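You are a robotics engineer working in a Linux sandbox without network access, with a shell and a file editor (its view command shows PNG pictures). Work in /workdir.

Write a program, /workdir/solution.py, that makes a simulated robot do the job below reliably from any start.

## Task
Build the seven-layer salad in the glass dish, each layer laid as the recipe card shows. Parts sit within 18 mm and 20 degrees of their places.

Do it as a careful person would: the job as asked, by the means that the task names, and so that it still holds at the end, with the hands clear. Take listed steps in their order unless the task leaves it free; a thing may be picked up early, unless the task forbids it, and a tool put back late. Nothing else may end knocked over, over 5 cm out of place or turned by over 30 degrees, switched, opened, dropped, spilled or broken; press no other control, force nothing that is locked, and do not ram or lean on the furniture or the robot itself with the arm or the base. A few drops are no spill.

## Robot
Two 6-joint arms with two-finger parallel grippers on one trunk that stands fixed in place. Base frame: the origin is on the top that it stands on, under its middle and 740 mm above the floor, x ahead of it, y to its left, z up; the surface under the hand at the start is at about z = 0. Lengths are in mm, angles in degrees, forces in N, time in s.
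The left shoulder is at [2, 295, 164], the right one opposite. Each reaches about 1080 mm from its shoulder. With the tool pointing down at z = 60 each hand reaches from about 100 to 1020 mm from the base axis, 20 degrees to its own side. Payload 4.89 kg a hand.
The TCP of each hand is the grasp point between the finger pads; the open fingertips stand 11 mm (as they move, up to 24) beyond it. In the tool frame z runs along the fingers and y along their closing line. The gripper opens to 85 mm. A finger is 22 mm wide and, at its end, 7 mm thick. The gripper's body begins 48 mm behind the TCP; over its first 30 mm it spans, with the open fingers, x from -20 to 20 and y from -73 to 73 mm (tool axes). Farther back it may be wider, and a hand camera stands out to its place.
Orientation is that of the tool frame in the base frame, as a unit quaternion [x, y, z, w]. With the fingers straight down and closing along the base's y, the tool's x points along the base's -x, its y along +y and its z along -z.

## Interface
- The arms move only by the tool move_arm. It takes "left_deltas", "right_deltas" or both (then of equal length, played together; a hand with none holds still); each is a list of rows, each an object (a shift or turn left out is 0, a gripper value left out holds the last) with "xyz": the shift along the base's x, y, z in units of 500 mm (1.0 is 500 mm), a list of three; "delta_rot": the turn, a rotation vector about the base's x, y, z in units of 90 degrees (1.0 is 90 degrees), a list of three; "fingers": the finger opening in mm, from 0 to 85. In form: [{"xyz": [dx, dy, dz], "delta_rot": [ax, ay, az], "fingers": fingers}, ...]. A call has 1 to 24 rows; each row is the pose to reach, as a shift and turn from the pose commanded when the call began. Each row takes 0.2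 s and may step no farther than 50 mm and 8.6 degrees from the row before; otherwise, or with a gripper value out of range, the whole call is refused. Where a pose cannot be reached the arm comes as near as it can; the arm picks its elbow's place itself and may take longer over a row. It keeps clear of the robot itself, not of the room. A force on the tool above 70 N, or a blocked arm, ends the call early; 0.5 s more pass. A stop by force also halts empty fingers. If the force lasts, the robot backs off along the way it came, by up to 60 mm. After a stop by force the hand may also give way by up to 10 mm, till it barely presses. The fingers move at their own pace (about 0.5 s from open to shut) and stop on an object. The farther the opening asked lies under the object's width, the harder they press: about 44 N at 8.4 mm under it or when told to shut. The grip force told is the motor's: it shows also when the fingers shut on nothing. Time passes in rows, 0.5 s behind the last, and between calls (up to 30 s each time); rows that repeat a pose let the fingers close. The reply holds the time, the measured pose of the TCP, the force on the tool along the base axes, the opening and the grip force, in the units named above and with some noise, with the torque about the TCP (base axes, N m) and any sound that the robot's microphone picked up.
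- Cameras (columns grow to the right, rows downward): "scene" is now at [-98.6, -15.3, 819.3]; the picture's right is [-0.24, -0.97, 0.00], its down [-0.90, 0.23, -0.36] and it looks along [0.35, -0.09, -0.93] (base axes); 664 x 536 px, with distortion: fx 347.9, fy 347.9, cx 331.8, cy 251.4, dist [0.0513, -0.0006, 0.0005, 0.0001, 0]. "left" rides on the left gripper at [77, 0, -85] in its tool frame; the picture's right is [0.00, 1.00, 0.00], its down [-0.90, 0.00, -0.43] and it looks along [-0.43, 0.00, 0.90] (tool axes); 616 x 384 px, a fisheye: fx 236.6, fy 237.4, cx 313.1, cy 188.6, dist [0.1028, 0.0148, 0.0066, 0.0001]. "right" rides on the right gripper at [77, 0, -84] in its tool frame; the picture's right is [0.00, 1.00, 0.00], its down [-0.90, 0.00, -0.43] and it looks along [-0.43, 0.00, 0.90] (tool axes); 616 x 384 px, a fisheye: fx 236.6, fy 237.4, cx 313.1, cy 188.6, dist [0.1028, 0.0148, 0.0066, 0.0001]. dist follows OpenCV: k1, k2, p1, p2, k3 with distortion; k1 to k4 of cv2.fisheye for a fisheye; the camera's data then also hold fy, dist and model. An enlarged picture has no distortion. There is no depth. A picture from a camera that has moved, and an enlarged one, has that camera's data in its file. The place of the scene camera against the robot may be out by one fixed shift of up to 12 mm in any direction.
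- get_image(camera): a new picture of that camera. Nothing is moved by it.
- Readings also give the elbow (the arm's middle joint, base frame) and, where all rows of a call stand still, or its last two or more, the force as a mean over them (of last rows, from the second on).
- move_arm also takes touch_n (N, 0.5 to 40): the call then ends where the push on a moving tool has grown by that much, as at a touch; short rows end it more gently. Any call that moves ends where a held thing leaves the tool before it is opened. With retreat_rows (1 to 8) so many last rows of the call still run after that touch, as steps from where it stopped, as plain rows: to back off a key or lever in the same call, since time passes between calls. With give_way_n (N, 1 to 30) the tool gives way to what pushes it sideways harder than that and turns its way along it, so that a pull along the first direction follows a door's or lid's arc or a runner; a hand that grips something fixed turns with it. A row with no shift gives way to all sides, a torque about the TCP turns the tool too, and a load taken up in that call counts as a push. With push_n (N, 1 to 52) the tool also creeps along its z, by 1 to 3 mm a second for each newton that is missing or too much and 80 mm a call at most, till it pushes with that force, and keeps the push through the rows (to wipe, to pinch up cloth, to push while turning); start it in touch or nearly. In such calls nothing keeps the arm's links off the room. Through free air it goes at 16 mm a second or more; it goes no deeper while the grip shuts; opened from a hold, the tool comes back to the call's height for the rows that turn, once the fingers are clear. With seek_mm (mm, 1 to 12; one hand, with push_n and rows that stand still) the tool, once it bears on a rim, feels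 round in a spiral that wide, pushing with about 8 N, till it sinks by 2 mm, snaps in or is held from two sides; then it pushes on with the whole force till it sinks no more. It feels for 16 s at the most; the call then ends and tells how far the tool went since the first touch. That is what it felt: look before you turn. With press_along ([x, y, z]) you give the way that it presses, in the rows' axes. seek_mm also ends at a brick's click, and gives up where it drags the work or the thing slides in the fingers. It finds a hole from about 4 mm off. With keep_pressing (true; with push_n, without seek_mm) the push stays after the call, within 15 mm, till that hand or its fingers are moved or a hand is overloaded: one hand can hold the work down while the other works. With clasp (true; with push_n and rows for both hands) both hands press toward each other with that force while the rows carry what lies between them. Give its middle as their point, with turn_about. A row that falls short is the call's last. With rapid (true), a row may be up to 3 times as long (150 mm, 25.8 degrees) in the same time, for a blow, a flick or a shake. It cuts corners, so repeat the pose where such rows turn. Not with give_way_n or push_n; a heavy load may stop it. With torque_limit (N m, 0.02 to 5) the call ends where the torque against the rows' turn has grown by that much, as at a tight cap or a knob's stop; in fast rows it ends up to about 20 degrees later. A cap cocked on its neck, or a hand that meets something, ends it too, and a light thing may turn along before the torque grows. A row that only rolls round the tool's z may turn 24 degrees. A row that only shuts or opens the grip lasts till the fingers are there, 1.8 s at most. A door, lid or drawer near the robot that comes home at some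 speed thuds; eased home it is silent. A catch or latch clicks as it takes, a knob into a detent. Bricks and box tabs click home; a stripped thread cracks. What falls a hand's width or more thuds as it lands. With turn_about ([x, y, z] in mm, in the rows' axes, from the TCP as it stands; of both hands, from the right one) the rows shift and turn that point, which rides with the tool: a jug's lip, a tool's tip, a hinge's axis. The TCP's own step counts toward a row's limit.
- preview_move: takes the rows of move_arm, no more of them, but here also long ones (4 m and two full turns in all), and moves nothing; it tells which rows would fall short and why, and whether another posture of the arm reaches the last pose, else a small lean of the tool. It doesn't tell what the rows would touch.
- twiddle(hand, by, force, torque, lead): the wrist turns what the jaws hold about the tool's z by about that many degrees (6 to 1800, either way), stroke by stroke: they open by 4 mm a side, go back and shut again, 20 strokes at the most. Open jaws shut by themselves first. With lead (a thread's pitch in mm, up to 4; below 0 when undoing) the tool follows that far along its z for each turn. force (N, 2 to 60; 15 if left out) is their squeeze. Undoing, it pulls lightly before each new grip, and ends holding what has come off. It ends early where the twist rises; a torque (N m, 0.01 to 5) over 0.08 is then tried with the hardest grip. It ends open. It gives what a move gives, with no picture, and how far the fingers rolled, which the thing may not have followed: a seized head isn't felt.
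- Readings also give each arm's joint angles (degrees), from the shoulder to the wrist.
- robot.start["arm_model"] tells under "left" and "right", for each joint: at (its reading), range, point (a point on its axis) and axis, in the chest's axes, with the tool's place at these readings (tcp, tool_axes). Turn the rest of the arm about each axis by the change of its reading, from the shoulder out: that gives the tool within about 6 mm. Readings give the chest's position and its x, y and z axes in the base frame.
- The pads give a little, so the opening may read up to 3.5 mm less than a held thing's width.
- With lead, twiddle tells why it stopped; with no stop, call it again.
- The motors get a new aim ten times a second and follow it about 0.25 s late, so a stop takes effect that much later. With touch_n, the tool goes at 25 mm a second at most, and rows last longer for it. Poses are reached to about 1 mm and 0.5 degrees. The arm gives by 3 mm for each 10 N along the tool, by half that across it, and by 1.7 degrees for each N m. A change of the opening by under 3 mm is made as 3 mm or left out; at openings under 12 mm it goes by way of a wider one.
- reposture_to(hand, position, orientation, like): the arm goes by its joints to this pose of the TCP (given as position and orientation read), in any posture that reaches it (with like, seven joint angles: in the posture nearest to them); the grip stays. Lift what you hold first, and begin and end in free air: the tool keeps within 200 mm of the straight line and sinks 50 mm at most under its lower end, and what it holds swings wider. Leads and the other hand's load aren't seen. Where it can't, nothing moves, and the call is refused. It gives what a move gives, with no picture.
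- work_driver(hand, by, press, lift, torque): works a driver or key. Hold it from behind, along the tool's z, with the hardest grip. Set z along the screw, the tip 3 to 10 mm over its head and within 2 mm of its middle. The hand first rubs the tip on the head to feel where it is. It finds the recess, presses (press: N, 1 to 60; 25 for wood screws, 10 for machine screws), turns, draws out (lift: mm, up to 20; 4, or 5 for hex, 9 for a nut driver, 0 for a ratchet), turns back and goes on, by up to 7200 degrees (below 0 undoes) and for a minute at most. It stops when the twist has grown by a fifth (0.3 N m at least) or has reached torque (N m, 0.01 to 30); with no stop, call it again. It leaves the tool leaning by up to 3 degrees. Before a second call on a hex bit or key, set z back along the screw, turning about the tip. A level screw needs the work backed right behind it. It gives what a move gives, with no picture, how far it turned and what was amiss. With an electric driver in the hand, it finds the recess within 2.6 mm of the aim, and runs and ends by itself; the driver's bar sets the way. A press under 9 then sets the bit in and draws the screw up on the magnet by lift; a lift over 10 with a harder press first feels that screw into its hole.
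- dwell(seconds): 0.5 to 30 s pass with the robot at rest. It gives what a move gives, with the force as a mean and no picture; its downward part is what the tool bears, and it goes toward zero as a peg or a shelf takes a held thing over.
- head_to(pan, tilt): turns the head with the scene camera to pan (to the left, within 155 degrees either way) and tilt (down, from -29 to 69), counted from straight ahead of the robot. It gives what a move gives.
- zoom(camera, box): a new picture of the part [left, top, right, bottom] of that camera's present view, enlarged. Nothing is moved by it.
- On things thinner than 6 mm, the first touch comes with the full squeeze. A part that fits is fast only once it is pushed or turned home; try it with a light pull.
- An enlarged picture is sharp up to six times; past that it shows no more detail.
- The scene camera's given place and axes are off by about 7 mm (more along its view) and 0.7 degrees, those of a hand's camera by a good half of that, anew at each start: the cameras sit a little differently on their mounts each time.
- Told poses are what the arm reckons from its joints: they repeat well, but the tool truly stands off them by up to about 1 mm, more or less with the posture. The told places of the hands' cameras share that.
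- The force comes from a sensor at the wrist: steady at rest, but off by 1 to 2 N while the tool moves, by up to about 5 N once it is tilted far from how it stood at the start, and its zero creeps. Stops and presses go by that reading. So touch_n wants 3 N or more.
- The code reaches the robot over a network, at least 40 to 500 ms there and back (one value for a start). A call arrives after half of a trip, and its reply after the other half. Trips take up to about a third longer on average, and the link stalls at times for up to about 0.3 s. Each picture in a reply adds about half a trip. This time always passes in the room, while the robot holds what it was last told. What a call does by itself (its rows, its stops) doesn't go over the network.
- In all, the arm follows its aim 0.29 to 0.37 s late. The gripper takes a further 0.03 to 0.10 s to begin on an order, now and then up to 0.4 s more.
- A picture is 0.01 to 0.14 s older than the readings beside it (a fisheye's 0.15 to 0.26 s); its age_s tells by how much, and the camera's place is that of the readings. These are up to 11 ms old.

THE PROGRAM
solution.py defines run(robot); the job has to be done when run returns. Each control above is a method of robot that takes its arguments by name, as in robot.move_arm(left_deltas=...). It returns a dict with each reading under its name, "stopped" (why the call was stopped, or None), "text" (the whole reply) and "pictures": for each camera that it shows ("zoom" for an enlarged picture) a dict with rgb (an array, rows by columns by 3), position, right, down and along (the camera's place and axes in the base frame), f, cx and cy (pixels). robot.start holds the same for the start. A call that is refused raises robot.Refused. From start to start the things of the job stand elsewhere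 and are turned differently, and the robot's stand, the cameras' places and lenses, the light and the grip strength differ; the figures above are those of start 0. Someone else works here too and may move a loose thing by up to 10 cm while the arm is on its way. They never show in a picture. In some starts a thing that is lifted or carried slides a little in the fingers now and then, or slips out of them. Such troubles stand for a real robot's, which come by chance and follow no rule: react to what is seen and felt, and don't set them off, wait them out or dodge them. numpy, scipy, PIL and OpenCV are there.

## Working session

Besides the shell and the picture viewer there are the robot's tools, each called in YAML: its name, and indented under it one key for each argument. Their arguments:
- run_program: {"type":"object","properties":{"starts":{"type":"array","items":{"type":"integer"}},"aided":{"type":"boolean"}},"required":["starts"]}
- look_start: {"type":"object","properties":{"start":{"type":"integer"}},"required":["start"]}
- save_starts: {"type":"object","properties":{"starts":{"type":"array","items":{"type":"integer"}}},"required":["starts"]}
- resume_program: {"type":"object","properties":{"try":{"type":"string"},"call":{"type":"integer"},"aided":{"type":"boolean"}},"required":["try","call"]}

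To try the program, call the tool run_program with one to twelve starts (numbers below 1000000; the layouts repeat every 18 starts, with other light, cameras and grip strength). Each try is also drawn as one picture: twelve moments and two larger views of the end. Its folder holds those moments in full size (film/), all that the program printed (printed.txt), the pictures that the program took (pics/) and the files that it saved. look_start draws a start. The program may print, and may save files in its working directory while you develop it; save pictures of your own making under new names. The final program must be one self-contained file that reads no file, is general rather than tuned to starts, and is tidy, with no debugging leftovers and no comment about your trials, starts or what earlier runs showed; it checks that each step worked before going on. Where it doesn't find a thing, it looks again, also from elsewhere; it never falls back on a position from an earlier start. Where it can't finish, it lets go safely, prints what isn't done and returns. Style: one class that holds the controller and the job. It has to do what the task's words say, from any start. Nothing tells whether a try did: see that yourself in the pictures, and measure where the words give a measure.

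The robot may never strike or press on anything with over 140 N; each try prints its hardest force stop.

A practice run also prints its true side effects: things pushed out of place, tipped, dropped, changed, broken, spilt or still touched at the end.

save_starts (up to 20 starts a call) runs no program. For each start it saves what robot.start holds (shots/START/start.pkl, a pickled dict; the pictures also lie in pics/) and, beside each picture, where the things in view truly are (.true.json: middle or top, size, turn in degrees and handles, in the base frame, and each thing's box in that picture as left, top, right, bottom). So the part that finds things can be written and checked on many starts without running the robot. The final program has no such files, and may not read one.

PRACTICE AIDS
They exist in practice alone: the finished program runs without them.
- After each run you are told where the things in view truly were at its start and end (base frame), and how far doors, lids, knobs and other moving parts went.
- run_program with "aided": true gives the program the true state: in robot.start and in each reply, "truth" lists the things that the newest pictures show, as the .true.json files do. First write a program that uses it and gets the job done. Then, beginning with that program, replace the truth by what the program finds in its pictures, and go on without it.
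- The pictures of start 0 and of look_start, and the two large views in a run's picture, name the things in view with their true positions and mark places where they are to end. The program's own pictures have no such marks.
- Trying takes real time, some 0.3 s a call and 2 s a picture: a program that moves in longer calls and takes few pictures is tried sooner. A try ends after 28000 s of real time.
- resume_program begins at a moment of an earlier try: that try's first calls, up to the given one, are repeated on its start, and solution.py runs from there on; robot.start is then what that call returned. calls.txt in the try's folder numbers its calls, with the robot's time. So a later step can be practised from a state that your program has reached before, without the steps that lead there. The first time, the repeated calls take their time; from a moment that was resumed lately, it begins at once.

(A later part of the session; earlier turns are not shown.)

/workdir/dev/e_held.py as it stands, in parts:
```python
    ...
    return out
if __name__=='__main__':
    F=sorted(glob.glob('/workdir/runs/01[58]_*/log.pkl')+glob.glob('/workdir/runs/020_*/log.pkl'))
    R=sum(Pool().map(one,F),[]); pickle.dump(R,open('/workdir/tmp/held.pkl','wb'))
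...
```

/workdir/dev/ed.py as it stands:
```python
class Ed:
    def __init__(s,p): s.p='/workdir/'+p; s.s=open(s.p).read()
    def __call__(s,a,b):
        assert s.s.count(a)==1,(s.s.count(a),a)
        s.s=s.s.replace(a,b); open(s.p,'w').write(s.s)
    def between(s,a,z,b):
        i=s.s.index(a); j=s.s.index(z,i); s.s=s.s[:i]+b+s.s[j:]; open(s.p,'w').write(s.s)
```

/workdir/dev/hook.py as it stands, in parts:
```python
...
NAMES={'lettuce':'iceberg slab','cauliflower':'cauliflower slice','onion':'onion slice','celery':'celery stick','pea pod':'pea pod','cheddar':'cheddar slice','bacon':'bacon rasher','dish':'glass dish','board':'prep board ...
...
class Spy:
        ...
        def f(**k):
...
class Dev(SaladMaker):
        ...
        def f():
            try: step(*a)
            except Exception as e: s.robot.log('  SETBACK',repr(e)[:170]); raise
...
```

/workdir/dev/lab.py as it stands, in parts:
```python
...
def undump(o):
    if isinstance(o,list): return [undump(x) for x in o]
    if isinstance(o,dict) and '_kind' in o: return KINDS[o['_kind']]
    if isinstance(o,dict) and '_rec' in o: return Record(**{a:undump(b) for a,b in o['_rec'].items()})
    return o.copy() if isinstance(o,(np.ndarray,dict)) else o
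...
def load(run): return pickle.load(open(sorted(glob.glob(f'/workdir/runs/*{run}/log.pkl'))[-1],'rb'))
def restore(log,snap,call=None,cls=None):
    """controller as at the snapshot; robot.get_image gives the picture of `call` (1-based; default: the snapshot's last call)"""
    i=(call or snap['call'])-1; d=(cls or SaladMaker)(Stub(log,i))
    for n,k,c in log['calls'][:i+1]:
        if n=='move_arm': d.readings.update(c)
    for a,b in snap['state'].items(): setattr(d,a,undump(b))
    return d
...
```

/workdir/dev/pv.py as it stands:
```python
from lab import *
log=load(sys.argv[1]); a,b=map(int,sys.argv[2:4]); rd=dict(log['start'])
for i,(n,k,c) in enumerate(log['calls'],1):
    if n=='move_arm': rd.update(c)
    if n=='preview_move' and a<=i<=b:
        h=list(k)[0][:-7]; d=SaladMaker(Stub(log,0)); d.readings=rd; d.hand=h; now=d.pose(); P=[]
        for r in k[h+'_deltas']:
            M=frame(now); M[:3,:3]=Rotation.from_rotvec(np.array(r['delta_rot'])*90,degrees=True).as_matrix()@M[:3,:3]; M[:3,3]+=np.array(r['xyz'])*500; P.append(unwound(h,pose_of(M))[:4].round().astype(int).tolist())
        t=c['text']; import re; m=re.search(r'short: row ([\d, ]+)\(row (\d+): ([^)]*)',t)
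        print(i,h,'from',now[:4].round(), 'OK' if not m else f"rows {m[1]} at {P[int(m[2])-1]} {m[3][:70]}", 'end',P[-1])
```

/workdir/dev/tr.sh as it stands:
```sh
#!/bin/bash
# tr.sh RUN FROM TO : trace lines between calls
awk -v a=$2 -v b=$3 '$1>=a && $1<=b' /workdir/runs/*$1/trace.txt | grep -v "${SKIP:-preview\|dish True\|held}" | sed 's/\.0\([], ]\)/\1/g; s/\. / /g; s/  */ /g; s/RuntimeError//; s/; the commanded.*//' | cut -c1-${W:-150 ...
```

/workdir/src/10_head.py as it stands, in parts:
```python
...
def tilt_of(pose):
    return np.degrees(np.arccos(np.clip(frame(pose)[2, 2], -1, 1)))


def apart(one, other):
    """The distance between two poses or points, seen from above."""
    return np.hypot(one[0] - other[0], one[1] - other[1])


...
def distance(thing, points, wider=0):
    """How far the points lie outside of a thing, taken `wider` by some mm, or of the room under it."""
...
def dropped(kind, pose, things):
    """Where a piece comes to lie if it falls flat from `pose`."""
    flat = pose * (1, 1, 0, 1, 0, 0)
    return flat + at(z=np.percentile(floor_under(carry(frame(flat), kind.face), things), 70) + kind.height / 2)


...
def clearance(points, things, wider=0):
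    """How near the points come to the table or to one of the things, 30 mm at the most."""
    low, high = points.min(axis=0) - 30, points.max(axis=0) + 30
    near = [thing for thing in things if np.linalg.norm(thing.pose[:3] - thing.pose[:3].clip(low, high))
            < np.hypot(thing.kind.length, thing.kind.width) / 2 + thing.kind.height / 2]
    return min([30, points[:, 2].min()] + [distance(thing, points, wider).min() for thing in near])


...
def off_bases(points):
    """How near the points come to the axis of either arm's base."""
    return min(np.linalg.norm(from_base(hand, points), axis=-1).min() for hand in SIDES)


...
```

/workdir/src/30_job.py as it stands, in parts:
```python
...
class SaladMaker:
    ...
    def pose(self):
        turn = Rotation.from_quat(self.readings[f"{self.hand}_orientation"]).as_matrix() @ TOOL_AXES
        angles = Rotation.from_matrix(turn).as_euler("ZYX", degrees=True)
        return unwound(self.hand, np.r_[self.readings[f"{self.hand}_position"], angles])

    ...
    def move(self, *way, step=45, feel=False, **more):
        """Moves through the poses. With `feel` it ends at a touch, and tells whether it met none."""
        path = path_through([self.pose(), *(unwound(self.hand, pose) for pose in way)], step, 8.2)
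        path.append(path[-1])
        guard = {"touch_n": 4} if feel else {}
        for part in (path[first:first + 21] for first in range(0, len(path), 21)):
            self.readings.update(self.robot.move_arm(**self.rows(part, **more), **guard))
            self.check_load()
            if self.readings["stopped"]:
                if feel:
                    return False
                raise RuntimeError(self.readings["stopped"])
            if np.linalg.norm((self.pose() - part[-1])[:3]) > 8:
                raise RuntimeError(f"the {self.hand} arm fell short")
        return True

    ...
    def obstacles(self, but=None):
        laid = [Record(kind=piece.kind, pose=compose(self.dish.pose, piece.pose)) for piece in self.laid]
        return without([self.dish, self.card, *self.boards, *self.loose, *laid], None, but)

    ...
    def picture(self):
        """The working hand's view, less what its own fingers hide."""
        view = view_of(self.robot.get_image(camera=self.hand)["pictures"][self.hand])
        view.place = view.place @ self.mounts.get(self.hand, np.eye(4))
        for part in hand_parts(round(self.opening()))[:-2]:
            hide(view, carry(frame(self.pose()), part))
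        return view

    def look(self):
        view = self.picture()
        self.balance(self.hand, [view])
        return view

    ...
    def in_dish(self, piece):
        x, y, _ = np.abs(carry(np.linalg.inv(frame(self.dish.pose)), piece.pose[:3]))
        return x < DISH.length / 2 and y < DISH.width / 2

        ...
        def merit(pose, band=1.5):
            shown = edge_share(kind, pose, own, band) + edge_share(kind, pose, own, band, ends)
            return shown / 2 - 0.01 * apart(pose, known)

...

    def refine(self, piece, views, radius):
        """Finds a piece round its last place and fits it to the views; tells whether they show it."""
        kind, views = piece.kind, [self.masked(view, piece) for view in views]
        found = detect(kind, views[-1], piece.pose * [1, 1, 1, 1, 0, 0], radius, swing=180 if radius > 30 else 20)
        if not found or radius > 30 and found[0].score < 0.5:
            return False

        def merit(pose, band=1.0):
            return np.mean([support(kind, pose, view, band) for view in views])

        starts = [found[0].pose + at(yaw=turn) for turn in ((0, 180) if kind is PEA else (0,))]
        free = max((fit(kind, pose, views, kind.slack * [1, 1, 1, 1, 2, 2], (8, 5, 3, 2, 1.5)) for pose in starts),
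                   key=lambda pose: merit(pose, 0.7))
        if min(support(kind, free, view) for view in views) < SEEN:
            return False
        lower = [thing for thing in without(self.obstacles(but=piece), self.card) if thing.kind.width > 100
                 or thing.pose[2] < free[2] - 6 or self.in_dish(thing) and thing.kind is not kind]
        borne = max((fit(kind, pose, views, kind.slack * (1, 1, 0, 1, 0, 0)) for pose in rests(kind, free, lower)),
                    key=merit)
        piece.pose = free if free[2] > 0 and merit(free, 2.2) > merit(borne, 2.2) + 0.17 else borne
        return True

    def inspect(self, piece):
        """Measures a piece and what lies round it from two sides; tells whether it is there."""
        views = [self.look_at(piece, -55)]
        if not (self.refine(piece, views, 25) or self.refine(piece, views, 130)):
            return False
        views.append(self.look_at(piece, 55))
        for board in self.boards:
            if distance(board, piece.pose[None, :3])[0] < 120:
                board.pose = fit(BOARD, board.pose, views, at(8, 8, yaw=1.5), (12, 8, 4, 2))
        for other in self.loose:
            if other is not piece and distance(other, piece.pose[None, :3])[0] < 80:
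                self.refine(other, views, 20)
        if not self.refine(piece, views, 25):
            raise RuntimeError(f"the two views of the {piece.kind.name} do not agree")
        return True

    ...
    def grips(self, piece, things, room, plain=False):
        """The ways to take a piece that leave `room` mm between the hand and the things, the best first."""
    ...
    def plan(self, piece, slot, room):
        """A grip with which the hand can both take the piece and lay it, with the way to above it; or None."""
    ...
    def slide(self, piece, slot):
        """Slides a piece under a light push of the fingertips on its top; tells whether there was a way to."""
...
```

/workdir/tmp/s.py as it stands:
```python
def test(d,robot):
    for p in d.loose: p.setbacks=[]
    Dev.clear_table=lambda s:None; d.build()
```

```bash
cd /workdir/dev; cat > e_free.py <<'E'
# when does the free fit beat the borne one, and which is right?
from lab import *
import lab
from multiprocessing import Pool
src=open('/workdir/src/30_job.py').read()
import textwrap,re
body=textwrap.dedent(src[src.index('    def refine('):src.index('    def inspect(')])
body=body.replace("    piece.pose = free if","    self.notes.append((piece,len(views),free,borne,merit(free,2.2),merit(borne,2.2)))\n    piece.pose = free if")
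exec(body)
class R(SaladMaker):
    refine=refine
    def look_at(s,*a,**k):
        i=s.views.pop(0); s.robot.i=i; s.robot.truth=s.robot.log['calls'][i][2].get('truth') or []
        for n,k,c in s.robot.log['calls'][:i+1]:
            if n=='move_arm': s.readings.update(c)
        return s.look()
def one(f):
    log=pickle.load(open(f,'rb')); out=[]
    for sn in log['snaps']:
        if sn['tag']!='inspect': continue
        d=restore(log,sn,cls=R); d.notes=[]; d.views=[i for i in range(sn['call'],len(log['calls'])) if log['calls'][i][0]=='get_image'][:2]
        want=undump(sn['piece']); p=min(d.loose,key=lambda q:apart(q.pose,want.pose))
        if len(d.views)<2 or d.hand not in log['calls'][d.views[1]][2]['pictures']: continue
        try: ok=d.inspect(p)
        except RuntimeError: ok=None
        for q,n,free,borne,a,b in d.notes:
            if a>b+.1 and q is p:
                T=[t for t in d.robot.truth if t['name']==NAMES[q.kind.name]]
                if T:
                    t=min(T,key=lambda t:apart(t['centre'],free))
                    out.append(f"{f.split('/')[-2]} {sn['call']} {q.kind.name} n{n} {a:.2f}/{b:.2f} free {free[:3]-t['centre']} {tilt_of(free):.0f} borne {borne[:3]-t['centre']} {tilt_of(borne):.0f} true {t['tilt']} {ok}")
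    return out
if __name__=='__main__':
    F=sorted(glob.glob('/workdir/runs/01[58]_*/log.pkl')+glob.glob('/workdir/runs/02[01]_*/log.pkl'))
    print('\n'.join(sum(Pool().map(one,F),[])))
E
time python3 e_free.py > ../tmp/free.txt; wc -l ../tmp/free.txt; grep -v "021_start" ../tmp/free.txt | cut -c1-150 | head -70;  grep "021_start" ../tmp/free.txt | head -3
```

```text
89 ../tmp/free.txt
015_start1016 24 lettuce n1 0.88/0.75 free [1.9 0.2 5.6] 3 borne [1.3 0.5 0. ] 0 true 0 True
015_start1016 545 bacon n2 0.76/0.56 free [-0.7  2.9  2.1] 47 borne [-1.2  1.2  0. ] 0 true 0 True
015_start1016 563 bacon n1 0.83/0.70 free [-2.   3.1 -1.1] 31 borne [-0.7  1.   0. ] 0 true 0 True
015_start1016 563 bacon n2 0.79/0.54 free [-1.   2.8  0.1] 47 borne [-0.5  1.3  0. ] 0 true 0 True
015_start1016 583 bacon n2 0.82/0.60 free [-0.3  0.2 -1.3] 27 borne [-0.7  0.5  0. ] 0 true 0 True
015_start1016 598 bacon n1 0.89/0.79 free [-5.8  1.7 -4.9] 19 borne [-2.3  3.3  0. ] 0 true 0 True
015_start1016 598 bacon n2 0.81/0.59 free [-2.   1.7 -7.2] 21 borne [-1.6  2.5  0. ] 0 true 0 True
015_start1018 24 lettuce n1 0.94/0.81 free [ 0.6 -1.7  6.2] 6 borne [ 0.2 -0.6  0. ] 0 true 0 True
015_start1019 415 bacon n1 0.87/0.37 free [  1.6  -7.  -12.1] 11 borne [-0.  -5.4 -1. ] 0 true 1 True
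015_start1019 415 bacon n2 0.80/0.46 free [ 20.6 -14.   -7.1] 6 borne [ 17.9 -12.2  -1. ] 0 true 1 True
015_start1019 459 bacon n1 0.91/0.62 free [0.2 1.  0.8] 18 borne [ 0.8  2.5 -1. ] 0 true 1 True
015_start1019 489 bacon n1 0.93/0.62 free [0.9 0.  1.4] 19 borne [ 0.8 -1.   0. ] 0 true 0 True
015_start1019 495 bacon n2 0.67/0.56 free [-1.8 -2.3 -2.5] 27 borne [-1.9 -3.1 -1. ] 0 true 1 True
015_start1019 505 bacon n1 0.86/0.48 free [  2.6   5.7 -15.9] 8 borne [4.3 7.7 0. ] 0 true 0 None
015_start1019 511 bacon n1 0.82/0.49 free [ -6.7  -4.4 -23.5] 11 borne [-4.5 -6.5 -1. ] 0 true 1 True
015_start1019 511 bacon n2 0.75/0.56 free [-3.  -4.1 -6.2] 41 borne [-3.5 -5.8 -1. ] 0 true 1 True
015_start1019 517 bacon n1 0.86/0.50 free [ 9.5  0.2 -9.4] 11 borne [10.2 -2.8  0. ] 0 true 0 True
015_start1019 523 bacon n1 0.81/0.52 free [ -4.7  -5.3 -22.9] 12 borne [-4.4 -6.9 -1. ] 0 true 1 True
015_start1019 523 bacon n2 0.57/0.47 free [ 22.1 -11.1 -30.4] 27 borne [16.3 -8.8 -1. ] 0 true 1 True
015_start1019 533 bacon n1 0.88/0.47 free [  9.4   0.1 -11.2] 12 borne [10.4 -2.5  0. ] 0 true 0 True
015_start1019 533 bacon n2 0.84/0.68 free [ 3.   0.3 -2.5] 17 borne [2.1 1.7 0. ] 0 true 0 True
015_start1019 569 bacon n1 0.70/0.00 free [ -5.7 -23.4 -61.6] 26 borne [ -3.7 -20.9 -16. ] 0 true 1 None
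015_start1019 575 bacon n1 0.84/0.71 free [ -1.3   1.3 -18.2] 9 borne [-1.  -1.2 -8. ] 0 true 1 True
015_start1019 575 bacon n2 0.72/0.45 free [25.3 -9.3 -1.5] 13 borne [25.1 -7.8 -8. ] 0 true 1 True
015_start1020 560 bacon n1 0.96/0.54 free [-0.4  0.8  0. ] 23 borne [-0.2  2.5  0. ] 0 true 0 True
015_start1020 560 bacon n2 0.91/0.70 free [ 0.1  1.7 -2.8] 22 borne [0.4 2.4 0. ] 0 true 0 True
015_start1020 662 bacon n1 0.93/0.75 free [ 2.5 -3.4  5.4] 35 borne [ 0.7 -0.7 -0.4] 43 true 0 True
015_start1020 668 bacon n1 0.92/0.51 free [4.3 0.9 2.9] 23 borne [0.4 1.2 0. ] 0 true 0 True
015_start1020 668 bacon n2 0.68/0.52 free [ 0.5 -0.6 -2.4] 26 borne [ 0.7 -1.3  0. ] 0 true 0 True
015_start1021 55 lettuce n1 0.97/0.81 free [ 0.8 -3.3  5.4] 2 borne [ 3.5 -1.9  0.5] 10 true 0 True
015_start1021 55 lettuce n2 0.89/0.79 free [ 0.8 -2.1  2.3] 1 borne [ 0.7 -2.1  0. ] 0 true 0 True
015_start1022 24 lettuce n1 0.94/0.82 free [1.4 0.1 3.5] 10 borne [1.1 0.6 0.1] 10 true 9 True
018_start1028 24 lettuce n1 0.92/0.69 free [ 1.2 -0.5  4.2] 13 borne [0.3 0.3 0. ] 0 true 11 True
020_start1031 294 pea pod n1 1.00/0.00 free [-8.  -7.6 18.5] 10 borne [-11.8  -8.1  -0.5] 0 true 0 True
020_start1034 233 celery n2 0.69/0.40 free [-0.6 -1.7  6.6] 5 borne [-0.5 -3.6 31.6] 22 true 0 True
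020_start1034 239 celery n1 0.79/0.66 free [-0.7 -0.8  3.5] 1 borne [ 2.  -2.3 24.1] 35 true 0 True
020_start1034 239 celery n2 0.69/0.34 free [ 0.  -2.1  8.5] 8 borne [-1.  -3.7 32.8] 19 true 0 True
020_start1034 249 celery n1 0.81/0.37 free [  6.5   9.6 -22.5] 11 borne [12.9  8.   0. ] 0 true 0 True
020_start1034 249 celery n2 0.61/0.37 free [-0.1 -5.8  2.6] 7 borne [ 4.8 -5.3 41.5] 23 true 0 True
020_start1034 255 celery n1 0.86/0.64 free [ 13.6   9.1 -17. ] 6 borne [18.9  6.9  0. ] 0 true 0 True
020_start1034 255 celery n2 0.58/0.39 free [-1.3 -6.6 -0.2] 13 borne [ 0.2 -8.2 41. ] 0 true 0 True
020_start1034 265 celery n1 0.82/0.18 free [ 13.   13.6 -26.3] 3 borne [15.1 11.6  0. ] 0 true 0 True
020_start1034 265 celery n2 0.57/0.09 free [-2.1 -5.   3.4] 7 borne [ 0.3 -7.2 41. ] 0 true 0 True
020_start1034 271 celery n1 0.83/0.44 free [ 15.8  12.7 -23.5] 9 borne [20.9 11.7  0. ] 0 true 0 True
020_start1034 271 celery n2 0.60/0.17 free [-2.1 -5.4  1.7] 8 borne [ 3.4 -6.7 41. ] 0 true 0 True
020_start1034 281 celery n1 0.82/0.69 free [ 11.    9.3 -20. ] 3 borne [14.5  5.2  0. ] 0 true 0 True
020_start1034 281 celery n2 0.61/0.30 free [-0.9 -5.6  1.6] 9 borne [-0.7 -5.8 41. ] 0 true 0 True
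020_start1034 287 celery n1 0.69/0.44 free [-0.2 -0.9  2.3] 3 borne [ 6.5 -1.2 39. ] 42 true 0 True
020_start1034 339 celery n1 0.79/0.26 free [ -5.5   7.2 -27.1] 5 borne [-2.8  6.8  0. ] 0 true 0 True
020_start1034 339 celery n2 0.61/0.44 free [-0.9 -5.1  3.5] 5 borne [ 4.  -4.3 41.5] 23 true 0 True
020_start1034 345 celery n1 0.85/0.51 free [ 14.5  11.9 -22.6] 4 borne [14.9  8.8  0. ] 0 true 0 True
020_start1034 345 celery n2 0.58/0.46 free [-2.4 -5.6  1.8] 9 borne [-0.5 -6.4 41.5] 23 true 0 True
020_start1034 355 celery n1 0.82/0.69 free [ 11.5   9.  -18.6] 4 borne [15.   5.3  0. ] 0 true 0 True
020_start1034 355 celery n2 0.60/0.31 free [-1.1 -6.   1.7] 10 borne [-5.1 -8.  41. ] 0 true 0 True
020_start1034 361 celery n1 0.68/0.00 free [ 0.5 -1.8  4. ] 1 borne [ 4.2 -1.9 41. ] 0 true 0 True
020_start1034 361 celery n2 0.67/0.25 free [ 1.3 -2.3  6.6] 2 borne [ 4.1 -2.4 41. ] 0 true 0 True
020_start1034 371 celery n1 0.82/0.00 free [ 18.8  20.  -37.1] 2 borne [19.  19.5  0. ] 0 true 0 None
020_start1035 220 celery n1 0.90/0.49 free [  7.8   5.8 -20.8] 19 borne [2.  5.6 7.8] 15 true 179 True
020_start1035 220 celery n2 0.92/0.67 free [0.5 0.8 7. ] 1 borne [1.1 1.9 0. ] 0 true 179 True
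020_start1035 259 celery n1 0.93/0.46 free [-23.9  11.3 -39.6] 2 borne [-24.9  10.2   7.8] 34 true 179 True
020_start1035 259 celery n2 0.95/0.71 free [-0.5 -0.5  7.2] 1 borne [-0.3 -1.1  0. ] 0 true 179 True
020_start1035 269 celery n1 0.90/0.00 free [ 11.3   7.1 -48.9] 1 borne [13.1 10.4  7.9] 17 true 179 True
020_start1035 275 celery n1 0.91/0.33 free [ 37.2   0.1 -51.4] 1 borne [32.1 -1.8  6.3] 6 true 179 None
020_start1035 284 celery n1 0.93/0.39 free [ 27.9   0.2 -42. ] 5 borne [25.5 -1.5  6.2] 5 true 179 True
020_start1035 284 celery n2 0.96/0.75 free [ 0.4 -1.2  7.5] 1 borne [ 0.  -1.2  0. ] 0 true 179 True
020_start1035 290 celery n1 0.93/0.00 free [ 31.4  -0.1 -42.8] 7 borne [30.4  2.6  6.3] 6 true 179 True
020_start1035 290 celery n2 0.96/0.76 free [ 0.5 -1.2  6.4] 1 borne [ 0.3 -1.2  0. ] 0 true 179 True
020_start1035 300 celery n1 0.93/0.40 free [ 34.4   2.  -52.9] 4 borne [30.   5.   8.2] 35 true 179 True
020_start1035 306 celery n1 0.94/0.40 free [ 30.6   1.5 -52.3] 0 borne [27.3  5.6  8.2] 34 true 179 True
020_start1035 315 celery n1 0.93/0.36 free [ 30.9  -0.5 -43.8] 6 borne [27.5 -2.4  6. ] 6 true 179 True
021_start1043 3 bacon n2 0.84/0.54 free [-1.7 -0.4  7.4] 36 borne [-1.2 -0.3  8. ] 0 true 0 True
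021_start1043 38 bacon n2 0.84/0.52 free [-1.6 -0.4  7.1] 36 borne [-1.6 -0.3  8. ] 0 true 0 True
021_start1043 53 bacon n2 0.85/0.54 free [-1.6 -0.3  6.5] 37 borne [-1.8 -0.3  8. ] 0 true 0 True
real	3m11.082s
user	5m37.535s
sys	0m2.158s
```

```bash
cd /workdir/dev; cat > /workdir/tmp/e.py <<'E'
import sys; sys.path.insert(0,'/workdir/dev')
from ed import Ed
e=Ed('src/30_job.py')
e('''            if not below and apart(thing.pose, piece.pose) > 15:
''','''            same = apart(thing.pose, piece.pose) < 15 and not self.in_dish(thing)
            if not (below or same):
''')
r=Ed('dev/rs.py')
r('''    for p in d.laid: p.slot=''','''    if d.unchecked: d.unchecked=min(d.loose,key=lambda p:apart(p.pose,d.unchecked.pose)+99*(p.kind is not d.unchecked.kind))
    for p in d.laid: p.slot=''')
E
python3 /workdir/tmp/e.py; python3 rs.py 020_start1043 463 /workdir/tmp/s.py
```

```text
1304 solution.py
resume at call 461 review
```

resume_program:
  try: "020_start1043"
  call: 461
  aided: true

```text
start 1043: the program ran to its end; ended at 907 s after 490 calls; force stops 0; side effects: none; picture: runs/022_start1043/film.png
truly, at the start (base frame, mm): glass dish middle [281.0, 115.0, 40.0], turned -90.0 degrees; iceberg slab middle [411.0, 480.0, 22.0], turned 64.0 degrees; cauliflower slice middle [354.0, 280.0, 18.0], turned -106.0 degrees; cauliflower slice middle [237.0, 289.0, 18.0], turned 164.0 degrees; onion slice middle [395.0, -91.0, 17.0], turned -95.0 degrees; onion slice middle [311.0, -97.0, 17.0], turned 63.0 degrees; celery stick middle [323.0, 418.0, 18.0], turned -88.0 degrees; celery stick middle [253.0, 409.0, 18.0], turned -91.0 degrees; pea pod middle [251.0, -157.0, 18.0], turned -101.0 degrees; pea pod middle [248.0, -297.0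, 18.0], turned -37.0 degrees; pea pod middle [320.0, -15.0, 6.0], turned -94.0 degrees; cheddar slice middle [437.0, -236.0, 15.0], turned -13.0 degrees; bacon rasher middle [324.0, -223.0, 16.0], turned -94.0 degrees; bacon rasher middle [182.0, 474.0, 4.0], turned 94.0 degrees; recipe card middle [595.0, 89.0, 133.0], turned -90.0 degrees; prep board middle [317.0, 369.0, 6.0], turned -87.0 degrees
truly, at the end (base frame, mm): glass dish middle [281.0, 115.0, 40.0], turned -90.0 degrees; iceberg slab middle [281.0, 115.0, 16.0], turned 89.0 degrees; celery stick middle [263.0, 113.0, 53.0], turned -90.0 degrees; cheddar slice middle [281.0, 115.0, 74.0], turned -90.0 degrees; bacon rasher middle [263.0, 118.0, 82.0], turned -90.0 degrees; bacon rasher middle [149.0, 507.0, 4.0], turned 94.0 degrees
Setback: the right hand has no free grip on the bacon.
Setback: the left hand has no free grip on the bacon.
Setback: the right hand has no free grip on the bacon.
Setback: the right hand has no free grip on the bacon.
Setback: the left hand has no free grip on the bacon.
Setback: the right hand has no free grip on the bacon.
Setback: the right hand has no free grip on the bacon.
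Setback: the right hand has no free grip on the bacon.
Setback: the right hand has no free grip on the bacon.
Setback: the left hand has no free grip on the bacon.
Setback: the left hand has no free grip on the bacon.
Setback: the right hand has no free grip on the bacon.
Setback: the right hand has no free grip on the bacon.
Not done: the bacon layer and those above it.
```

```bash
cd /workdir/dev; W=230 ./tr.sh 022_start1043 0 330 | grep -v "plan1.5\|plan0\|right\|inspect"; python3 - <<'E'
from lab import *
log=load('022_start1043')
for i,(n,k,c) in enumerate(log['calls'],1):
    if 'push_n' in k:
        for j in range(i-5,i+1):
            n,k,c=log['calls'][j]
            if n!='preview_move': print(j+1,n,{a:b for a,b in k.items() if 'delta' not in a},c['left_position'],c['left_contact_force'],c['left_width'])
        break
E
```

```text
 3 558 laid [ -1.4 -17.4 179.9] ERR [0.7 0.2 0 ] yaw -0.1 tilt 0/0
 13 579 plan4 none 0.3s
 31 579 SHOVE False bacon [183.7 473.9 4 93.6] by [0 0 0 0.] ERR [ 1.7 -0.1 0 ] yaw -0.4 tilt 0/0
 35 594 == bacon left [183.7 473.9 4 93.6 0 -0 ]
 42 602 plan4 none 0.2s
 47 611 move: stopped in row 9 (left hand): the force on the tool changed by as much as was asked
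 47 615 MOVED bacon rasher [183, 474, 4] 94 0 -> [157, 509, 4] 94 0 tcp [187.8 474.8 32.1] -> [161.6 510.9 32.1]
 49 617 SHOVE True bacon [183.5 474.2 4 94.7] by [-25.6 37 0 0 ] ERR [ 0.9 1.2 -0 ] yaw 0.7 tilt 0/0
 50 619 == bacon left [157.9 511.2 4 94.7 0 0 ]
 62 624 plan4 none 0.4s
 74 624 SETBACK ('the left hand has no free grip on the bacon')
 97 647 plan4 none 0.6s
 97 647 SHOVE False bacon [157.6 509.8 4 93.6] by [0 0 0 0.] ERR [ 0.6 -0.2 -0 ] yaw -0.4 tilt 0/0
 139 659 plan4 none 0.5s
 139 659 SHOVE False bacon [157.6 509.6 4 93.7] by [0 0 0 0.] ERR [ 0.6 -0.4 0 ] yaw -0.3 tilt 0/0
 167 677 == bacon left [157.6 509.6 4 93.7 0 -0 ]
 180 685 plan4 none 0.4s
 192 685 SETBACK ('the left hand has no free grip on the bacon')
 192 685 == bacon left [157.7 508.8 4 93.9 0 -0 ]
 204 694 plan4 none 0.4s
 215 704 move: stopped in row 10 (left hand): the force on the tool changed by as much as was asked
 215 707 MOVED bacon rasher [157, 510, 4] 94 0 -> [163, 523, 4] 94 0 tcp [168.1 509.5 32.1] -> [174.2 523.3 32 ]
 217 708 SHOVE True bacon [157.8 508.8 4 93.9] by [ 6.6 13.5 0 0 ] ERR [ 1.4 -0.7 0 ] yaw -0.1 tilt 0/0
 241 730 plan4 none 0.6s
 241 730 SHOVE False bacon [164.2 523 4 93.9] by [0 0 0 0.] ERR [ 1.2 -0 0 ] yaw -0.1 tilt 0/0
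 283 741 plan4 none 0.5s
 311 759 == bacon left [163.9 522.8 4 93.8 0 -0 ]
 330 767 plan4 none 0.7s
44 move_arm {} [187.4, 474.9, 78.0] [1.2, -1.0, 2.3] 43.2
45 dwell {'seconds': 0.5} [187.5, 475.0, 78.0] [1.1, -0.6, 2.2] 43.2
46 move_arm {'touch_n': 4} [187.3, 474.3, 42.2] [0.5, 0.0, 2.2] 43.2
47 move_arm {'touch_n': 4} [187.8, 474.8, 32.1] [1.0, -0.5, 3.5] 43.2
48 move_arm {'push_n': 5.7, 'press_along': [0, 0, -1]} [161.6, 510.9, 32.1] [1.0, -0.9, 3.5] 43.2
49 move_arm {} [161.7, 511.2, 71.2] [1.0, -0.1, 1.3] 43.2
```

```bash
cd /workdir/dev; python3 pv.py 022_start1043 50 66 | cut -c1-230; python3 - <<'E'
from lab import *
log=load('022_start1043')
print(log['calls'][57][2]['text'][:700])
E
```

```text
51 left from [170. 512. 128.   5.] OK end [251, 594, 135, -40]
54 left from [251. 594. 135. -40.] OK end [198, 638, 135, 5]
57 left from [198. 637. 135.   5.] rows 3, 4, 5, 6, 7, 8  at [157, 516, 28, 94] the arm would meet the robot's body; short by 42.0 mm and 0.0 degrees; end [299, 123, 107, 90]
58 left from [198. 637. 135.   5.] rows 3, 5, 6, 7, 8, 9, 10  at [155, 543, 150, 94] the arm would meet the robot's body; short by 5.0 mm and 5.0 degrees;  end [299, 123, 107, 90]
59 left from [198. 637. 135.   5.] rows 2, 3, 4, 5, 6, 7, 8, 9, 10, 11, 12, 13, 14  at [239, 319, 190, 5] the arm would meet the robot's body; short by 227.0 mm and 0.0 degrees end [299, 123, 107, 90]
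60 left from [198. 637. 135.   5.] rows 3, 4, 5, 6, 7, 8, 9  at [157, 516, 28, 94] the arm would meet the robot's body; short by 42.0 mm and 0.0 degrees; end [299, 110, 107, -90]
61 left from [198. 637. 135.   5.] rows 3, 5, 6, 7, 8, 9, 10, 11  at [155, 543, 150, 94] the arm would meet the robot's body; short by 5.0 mm and 5.0 degrees;  end [299, 110, 107, -90]
62 left from [198. 637. 135.   5.] rows 2, 3, 4, 5, 6, 7, 8, 9, 10, 11, 12, 13, 14, 15  at [239, 319, 190, 5] the arm would meet the robot's body; short by 227.0 mm and 0.0 degrees end [299, 110, 107, -90]
63 left from [198. 637. 135.   5.] rows 3, 4, 5, 6, 7, 8  at [157, 516, 28, 94] the arm would meet the robot's body; short by 42.0 mm and 0.0 degrees; end [299, 123, 107, 90]
64 left from [198. 637. 135.   5.] rows 3, 5, 6, 7, 8, 9, 10  at [155, 543, 150, 94] the arm would meet the robot's body; short by 5.0 mm and 5.0 degrees;  end [299, 123, 107, 90]
65 left from [198. 637. 135.   5.] rows 2, 3, 4, 5, 6, 7, 8, 9, 10, 11, 12, 13, 14  at [239, 319, 190, 5] the arm would meet the robot's body; short by 227.0 mm and 0.0 degrees end [299, 123, 107, 90]
66 left from [198. 637. 135.   5.] rows 3, 4, 5, 6, 7, 8, 9  at [157, 516, 28, 94] the arm would meet the robot's body; short by 42.0 mm and 0.0 degrees; end [299, 110, 107, -90]
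left hand would fall short: row 3, 5, 6, 7, 8, 9, 10 (row 3: the arm would meet the robot's body; short by 5.0 mm and 5.0 degrees; another posture of the arm reaches the last pose)
```

```bash
cd /workdir/dev; cat > /workdir/tmp/e.py <<'E'
import sys; sys.path.insert(0,'/workdir/dev')
from ed import Ed
e=Ed('src/30_job.py')
e('''    def plan(self, piece, slot, room):''','''    def plan(self, piece, slot, room, plain=False):''')
e('''        for grip in self.grips(piece, self.obstacles(but=piece), room):''','''        for grip in self.grips(piece, room, plain):''')
e('''    def grips(self, piece, things, room, plain=False):''','''    def grips(self, piece, room, plain):''')
e('''        kind = piece.kind
        by_the_ends''','''        kind, things = piece.kind, self.obstacles(but=piece)
        by_the_ends''')
e.between('''            moved = Record(kind=kind, pose=dropped(kind, piece.pose + shift''','''    def slide(self''','''            goal = dropped(kind, piece.pose + shift, things)
            on_table = (apart(goal, place) < apart(piece.pose, place)
                        or any(distance(board, goal[None, :3])[0] < 110 for board in self.boards))
            swept = np.vstack([body + share * shift[:3] for share in np.linspace(0.1, 1, 10)])
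            if (on_table and -1 < piece.pose[2] - goal[2] < 7 and clearance(swept, things) > needed
                    and off_bases(swept) > min(85, off_bases(body) - 1) and self.easy_at(piece, goal, slot)):
                yield piece.pose + shift

    def easy_at(self, piece, pose, slot):
        """Whether the piece would be easy to take if it lay at that pose."""
        known, piece.pose = piece.pose, pose
        try:
            return self.plan(piece, slot, 8, plain=True) is not None
        finally:
            piece.pose = known

''')
h=Ed('dev/hook.py')
h('''    def plan(s,p,slot,room):
''','''    def plan(s,p,slot,room,plain=False):
        if plain: return super().plan(p,slot,room,plain)
''')
E
python3 /workdir/tmp/e.py; python3 rs.py 020_start1043 463 /workdir/tmp/s.py
```

```text
1312 solution.py
resume at call 461 review
```

resume_program:
  try: "020_start1043"
  call: 461
  aided: true

```text
start 1043: the program ran to its end; ended at 828 s after 428 calls; force stops 0; side effects: none; picture: runs/023_start1043/film.png
truly, at the start (base frame, mm): glass dish middle [281.0, 115.0, 40.0], turned -90.0 degrees; iceberg slab middle [411.0, 480.0, 22.0], turned 64.0 degrees; cauliflower slice middle [354.0, 280.0, 18.0], turned -106.0 degrees; cauliflower slice middle [237.0, 289.0, 18.0], turned 164.0 degrees; onion slice middle [395.0, -91.0, 17.0], turned -95.0 degrees; onion slice middle [311.0, -97.0, 17.0], turned 63.0 degrees; celery stick middle [323.0, 418.0, 18.0], turned -88.0 degrees; celery stick middle [253.0, 409.0, 18.0], turned -91.0 degrees; pea pod middle [251.0, -157.0, 18.0], turned -101.0 degrees; pea pod middle [248.0, -297.0, 18.0], turned -37.0 degrees; pea pod middle [320.0, -15.0, 6.0], turned -94.0 degrees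; cheddar slice middle [437.0, -236.0, 15.0], turned -13.0 degrees; bacon rasher middle [324.0, -223.0, 16.0], turned -94.0 degrees; bacon rasher middle [182.0, 474.0, 4.0], turned 94.0 degrees; recipe card middle [595.0, 89.0, 133.0], turned -90.0 degrees; prep board middle [317.0, 369.0, 6.0], turned -87.0 degrees
truly, at the end (base frame, mm): glass dish middle [281.0, 115.0, 40.0], turned -90.0 degrees; iceberg slab middle [281.0, 115.0, 16.0], turned 89.0 degrees; celery stick middle [263.0, 113.0, 53.0], turned -90.0 degrees; pea pod middle [281.0, 114.0, 64.0], turned -90.0 degrees; pea pod middle [280.0, 72.0, 64.0], turned -91.0 degrees; cheddar slice middle [286.0, 101.0, 74.0], turned -91.0 degrees; bacon rasher middle [264.0, 104.0, 82.0], turned -89.0 degrees; bacon rasher middle [298.0, 117.0, 82.0], turned 90.0 degrees
Setback: the right hand has no free grip on the bacon.
Setback: the left hand has no free grip on the bacon.
Setback: the right hand has no free grip on the bacon.
Setback: the right hand has no free grip on the bacon.
Setback: the left hand has no free grip on the bacon.
Setback: the right hand has no free grip on the bacon.
Setback: the right hand has no free grip on the bacon.
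```

```bash
cd /workdir; ls; ls runs | tail -20; wc -l src/*; cat dev/ev.sh; cat dev/tr.sh; cat dev/mk.sh
```

```text
dev
pics
runs
shots
solution.py
src
start0
tmp
018_start1027
018_start1028
018_start1030
018_start1033
018_start1039
019_start1025
020_start1029
020_start1031
020_start1032
020_start1034
020_start1035
020_start1036
020_start1037
020_start1038
020_start1040
020_start1041
020_start1043
021_start1043
022_start1043
023_start1043
  306 src/10_head.py
  224 src/20_vision.py
  691 src/30_job.py
 1221 total
#!/bin/bash
# events of runs
for d in "$@"; do echo "--- $d"; grep "SETBACK\|MOVED\|SLIDE\|STRAY\|not in place\|SWEEP\|SHOVE\|sound\|Traceback" /workdir/runs/*$d/trace.txt | sed 's/RuntimeError//; s/\.0\([],]\)/\1/g; s/  */ /g' | cut -c1-170; done
#!/bin/bash
# tr.sh RUN FROM TO : trace lines between calls
awk -v a=$2 -v b=$3 '$1>=a && $1<=b' /workdir/runs/*$1/trace.txt | grep -v "${SKIP:-preview\|dish True\|held}" | sed 's/\.0\([], ]\)/\1/g; s/\. / /g; s/  */ /g; s/RuntimeError//; s/; the commanded.*//' | cut -c1-${W:-150}
#!/bin/bash
cd /workdir; cat src/*.py > solution.py; [ "$1" = final ] || cat dev/hook.py >> solution.py; python3 -c "import ast;ast.parse(open('solution.py').read())" && wc -l solution.py
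```

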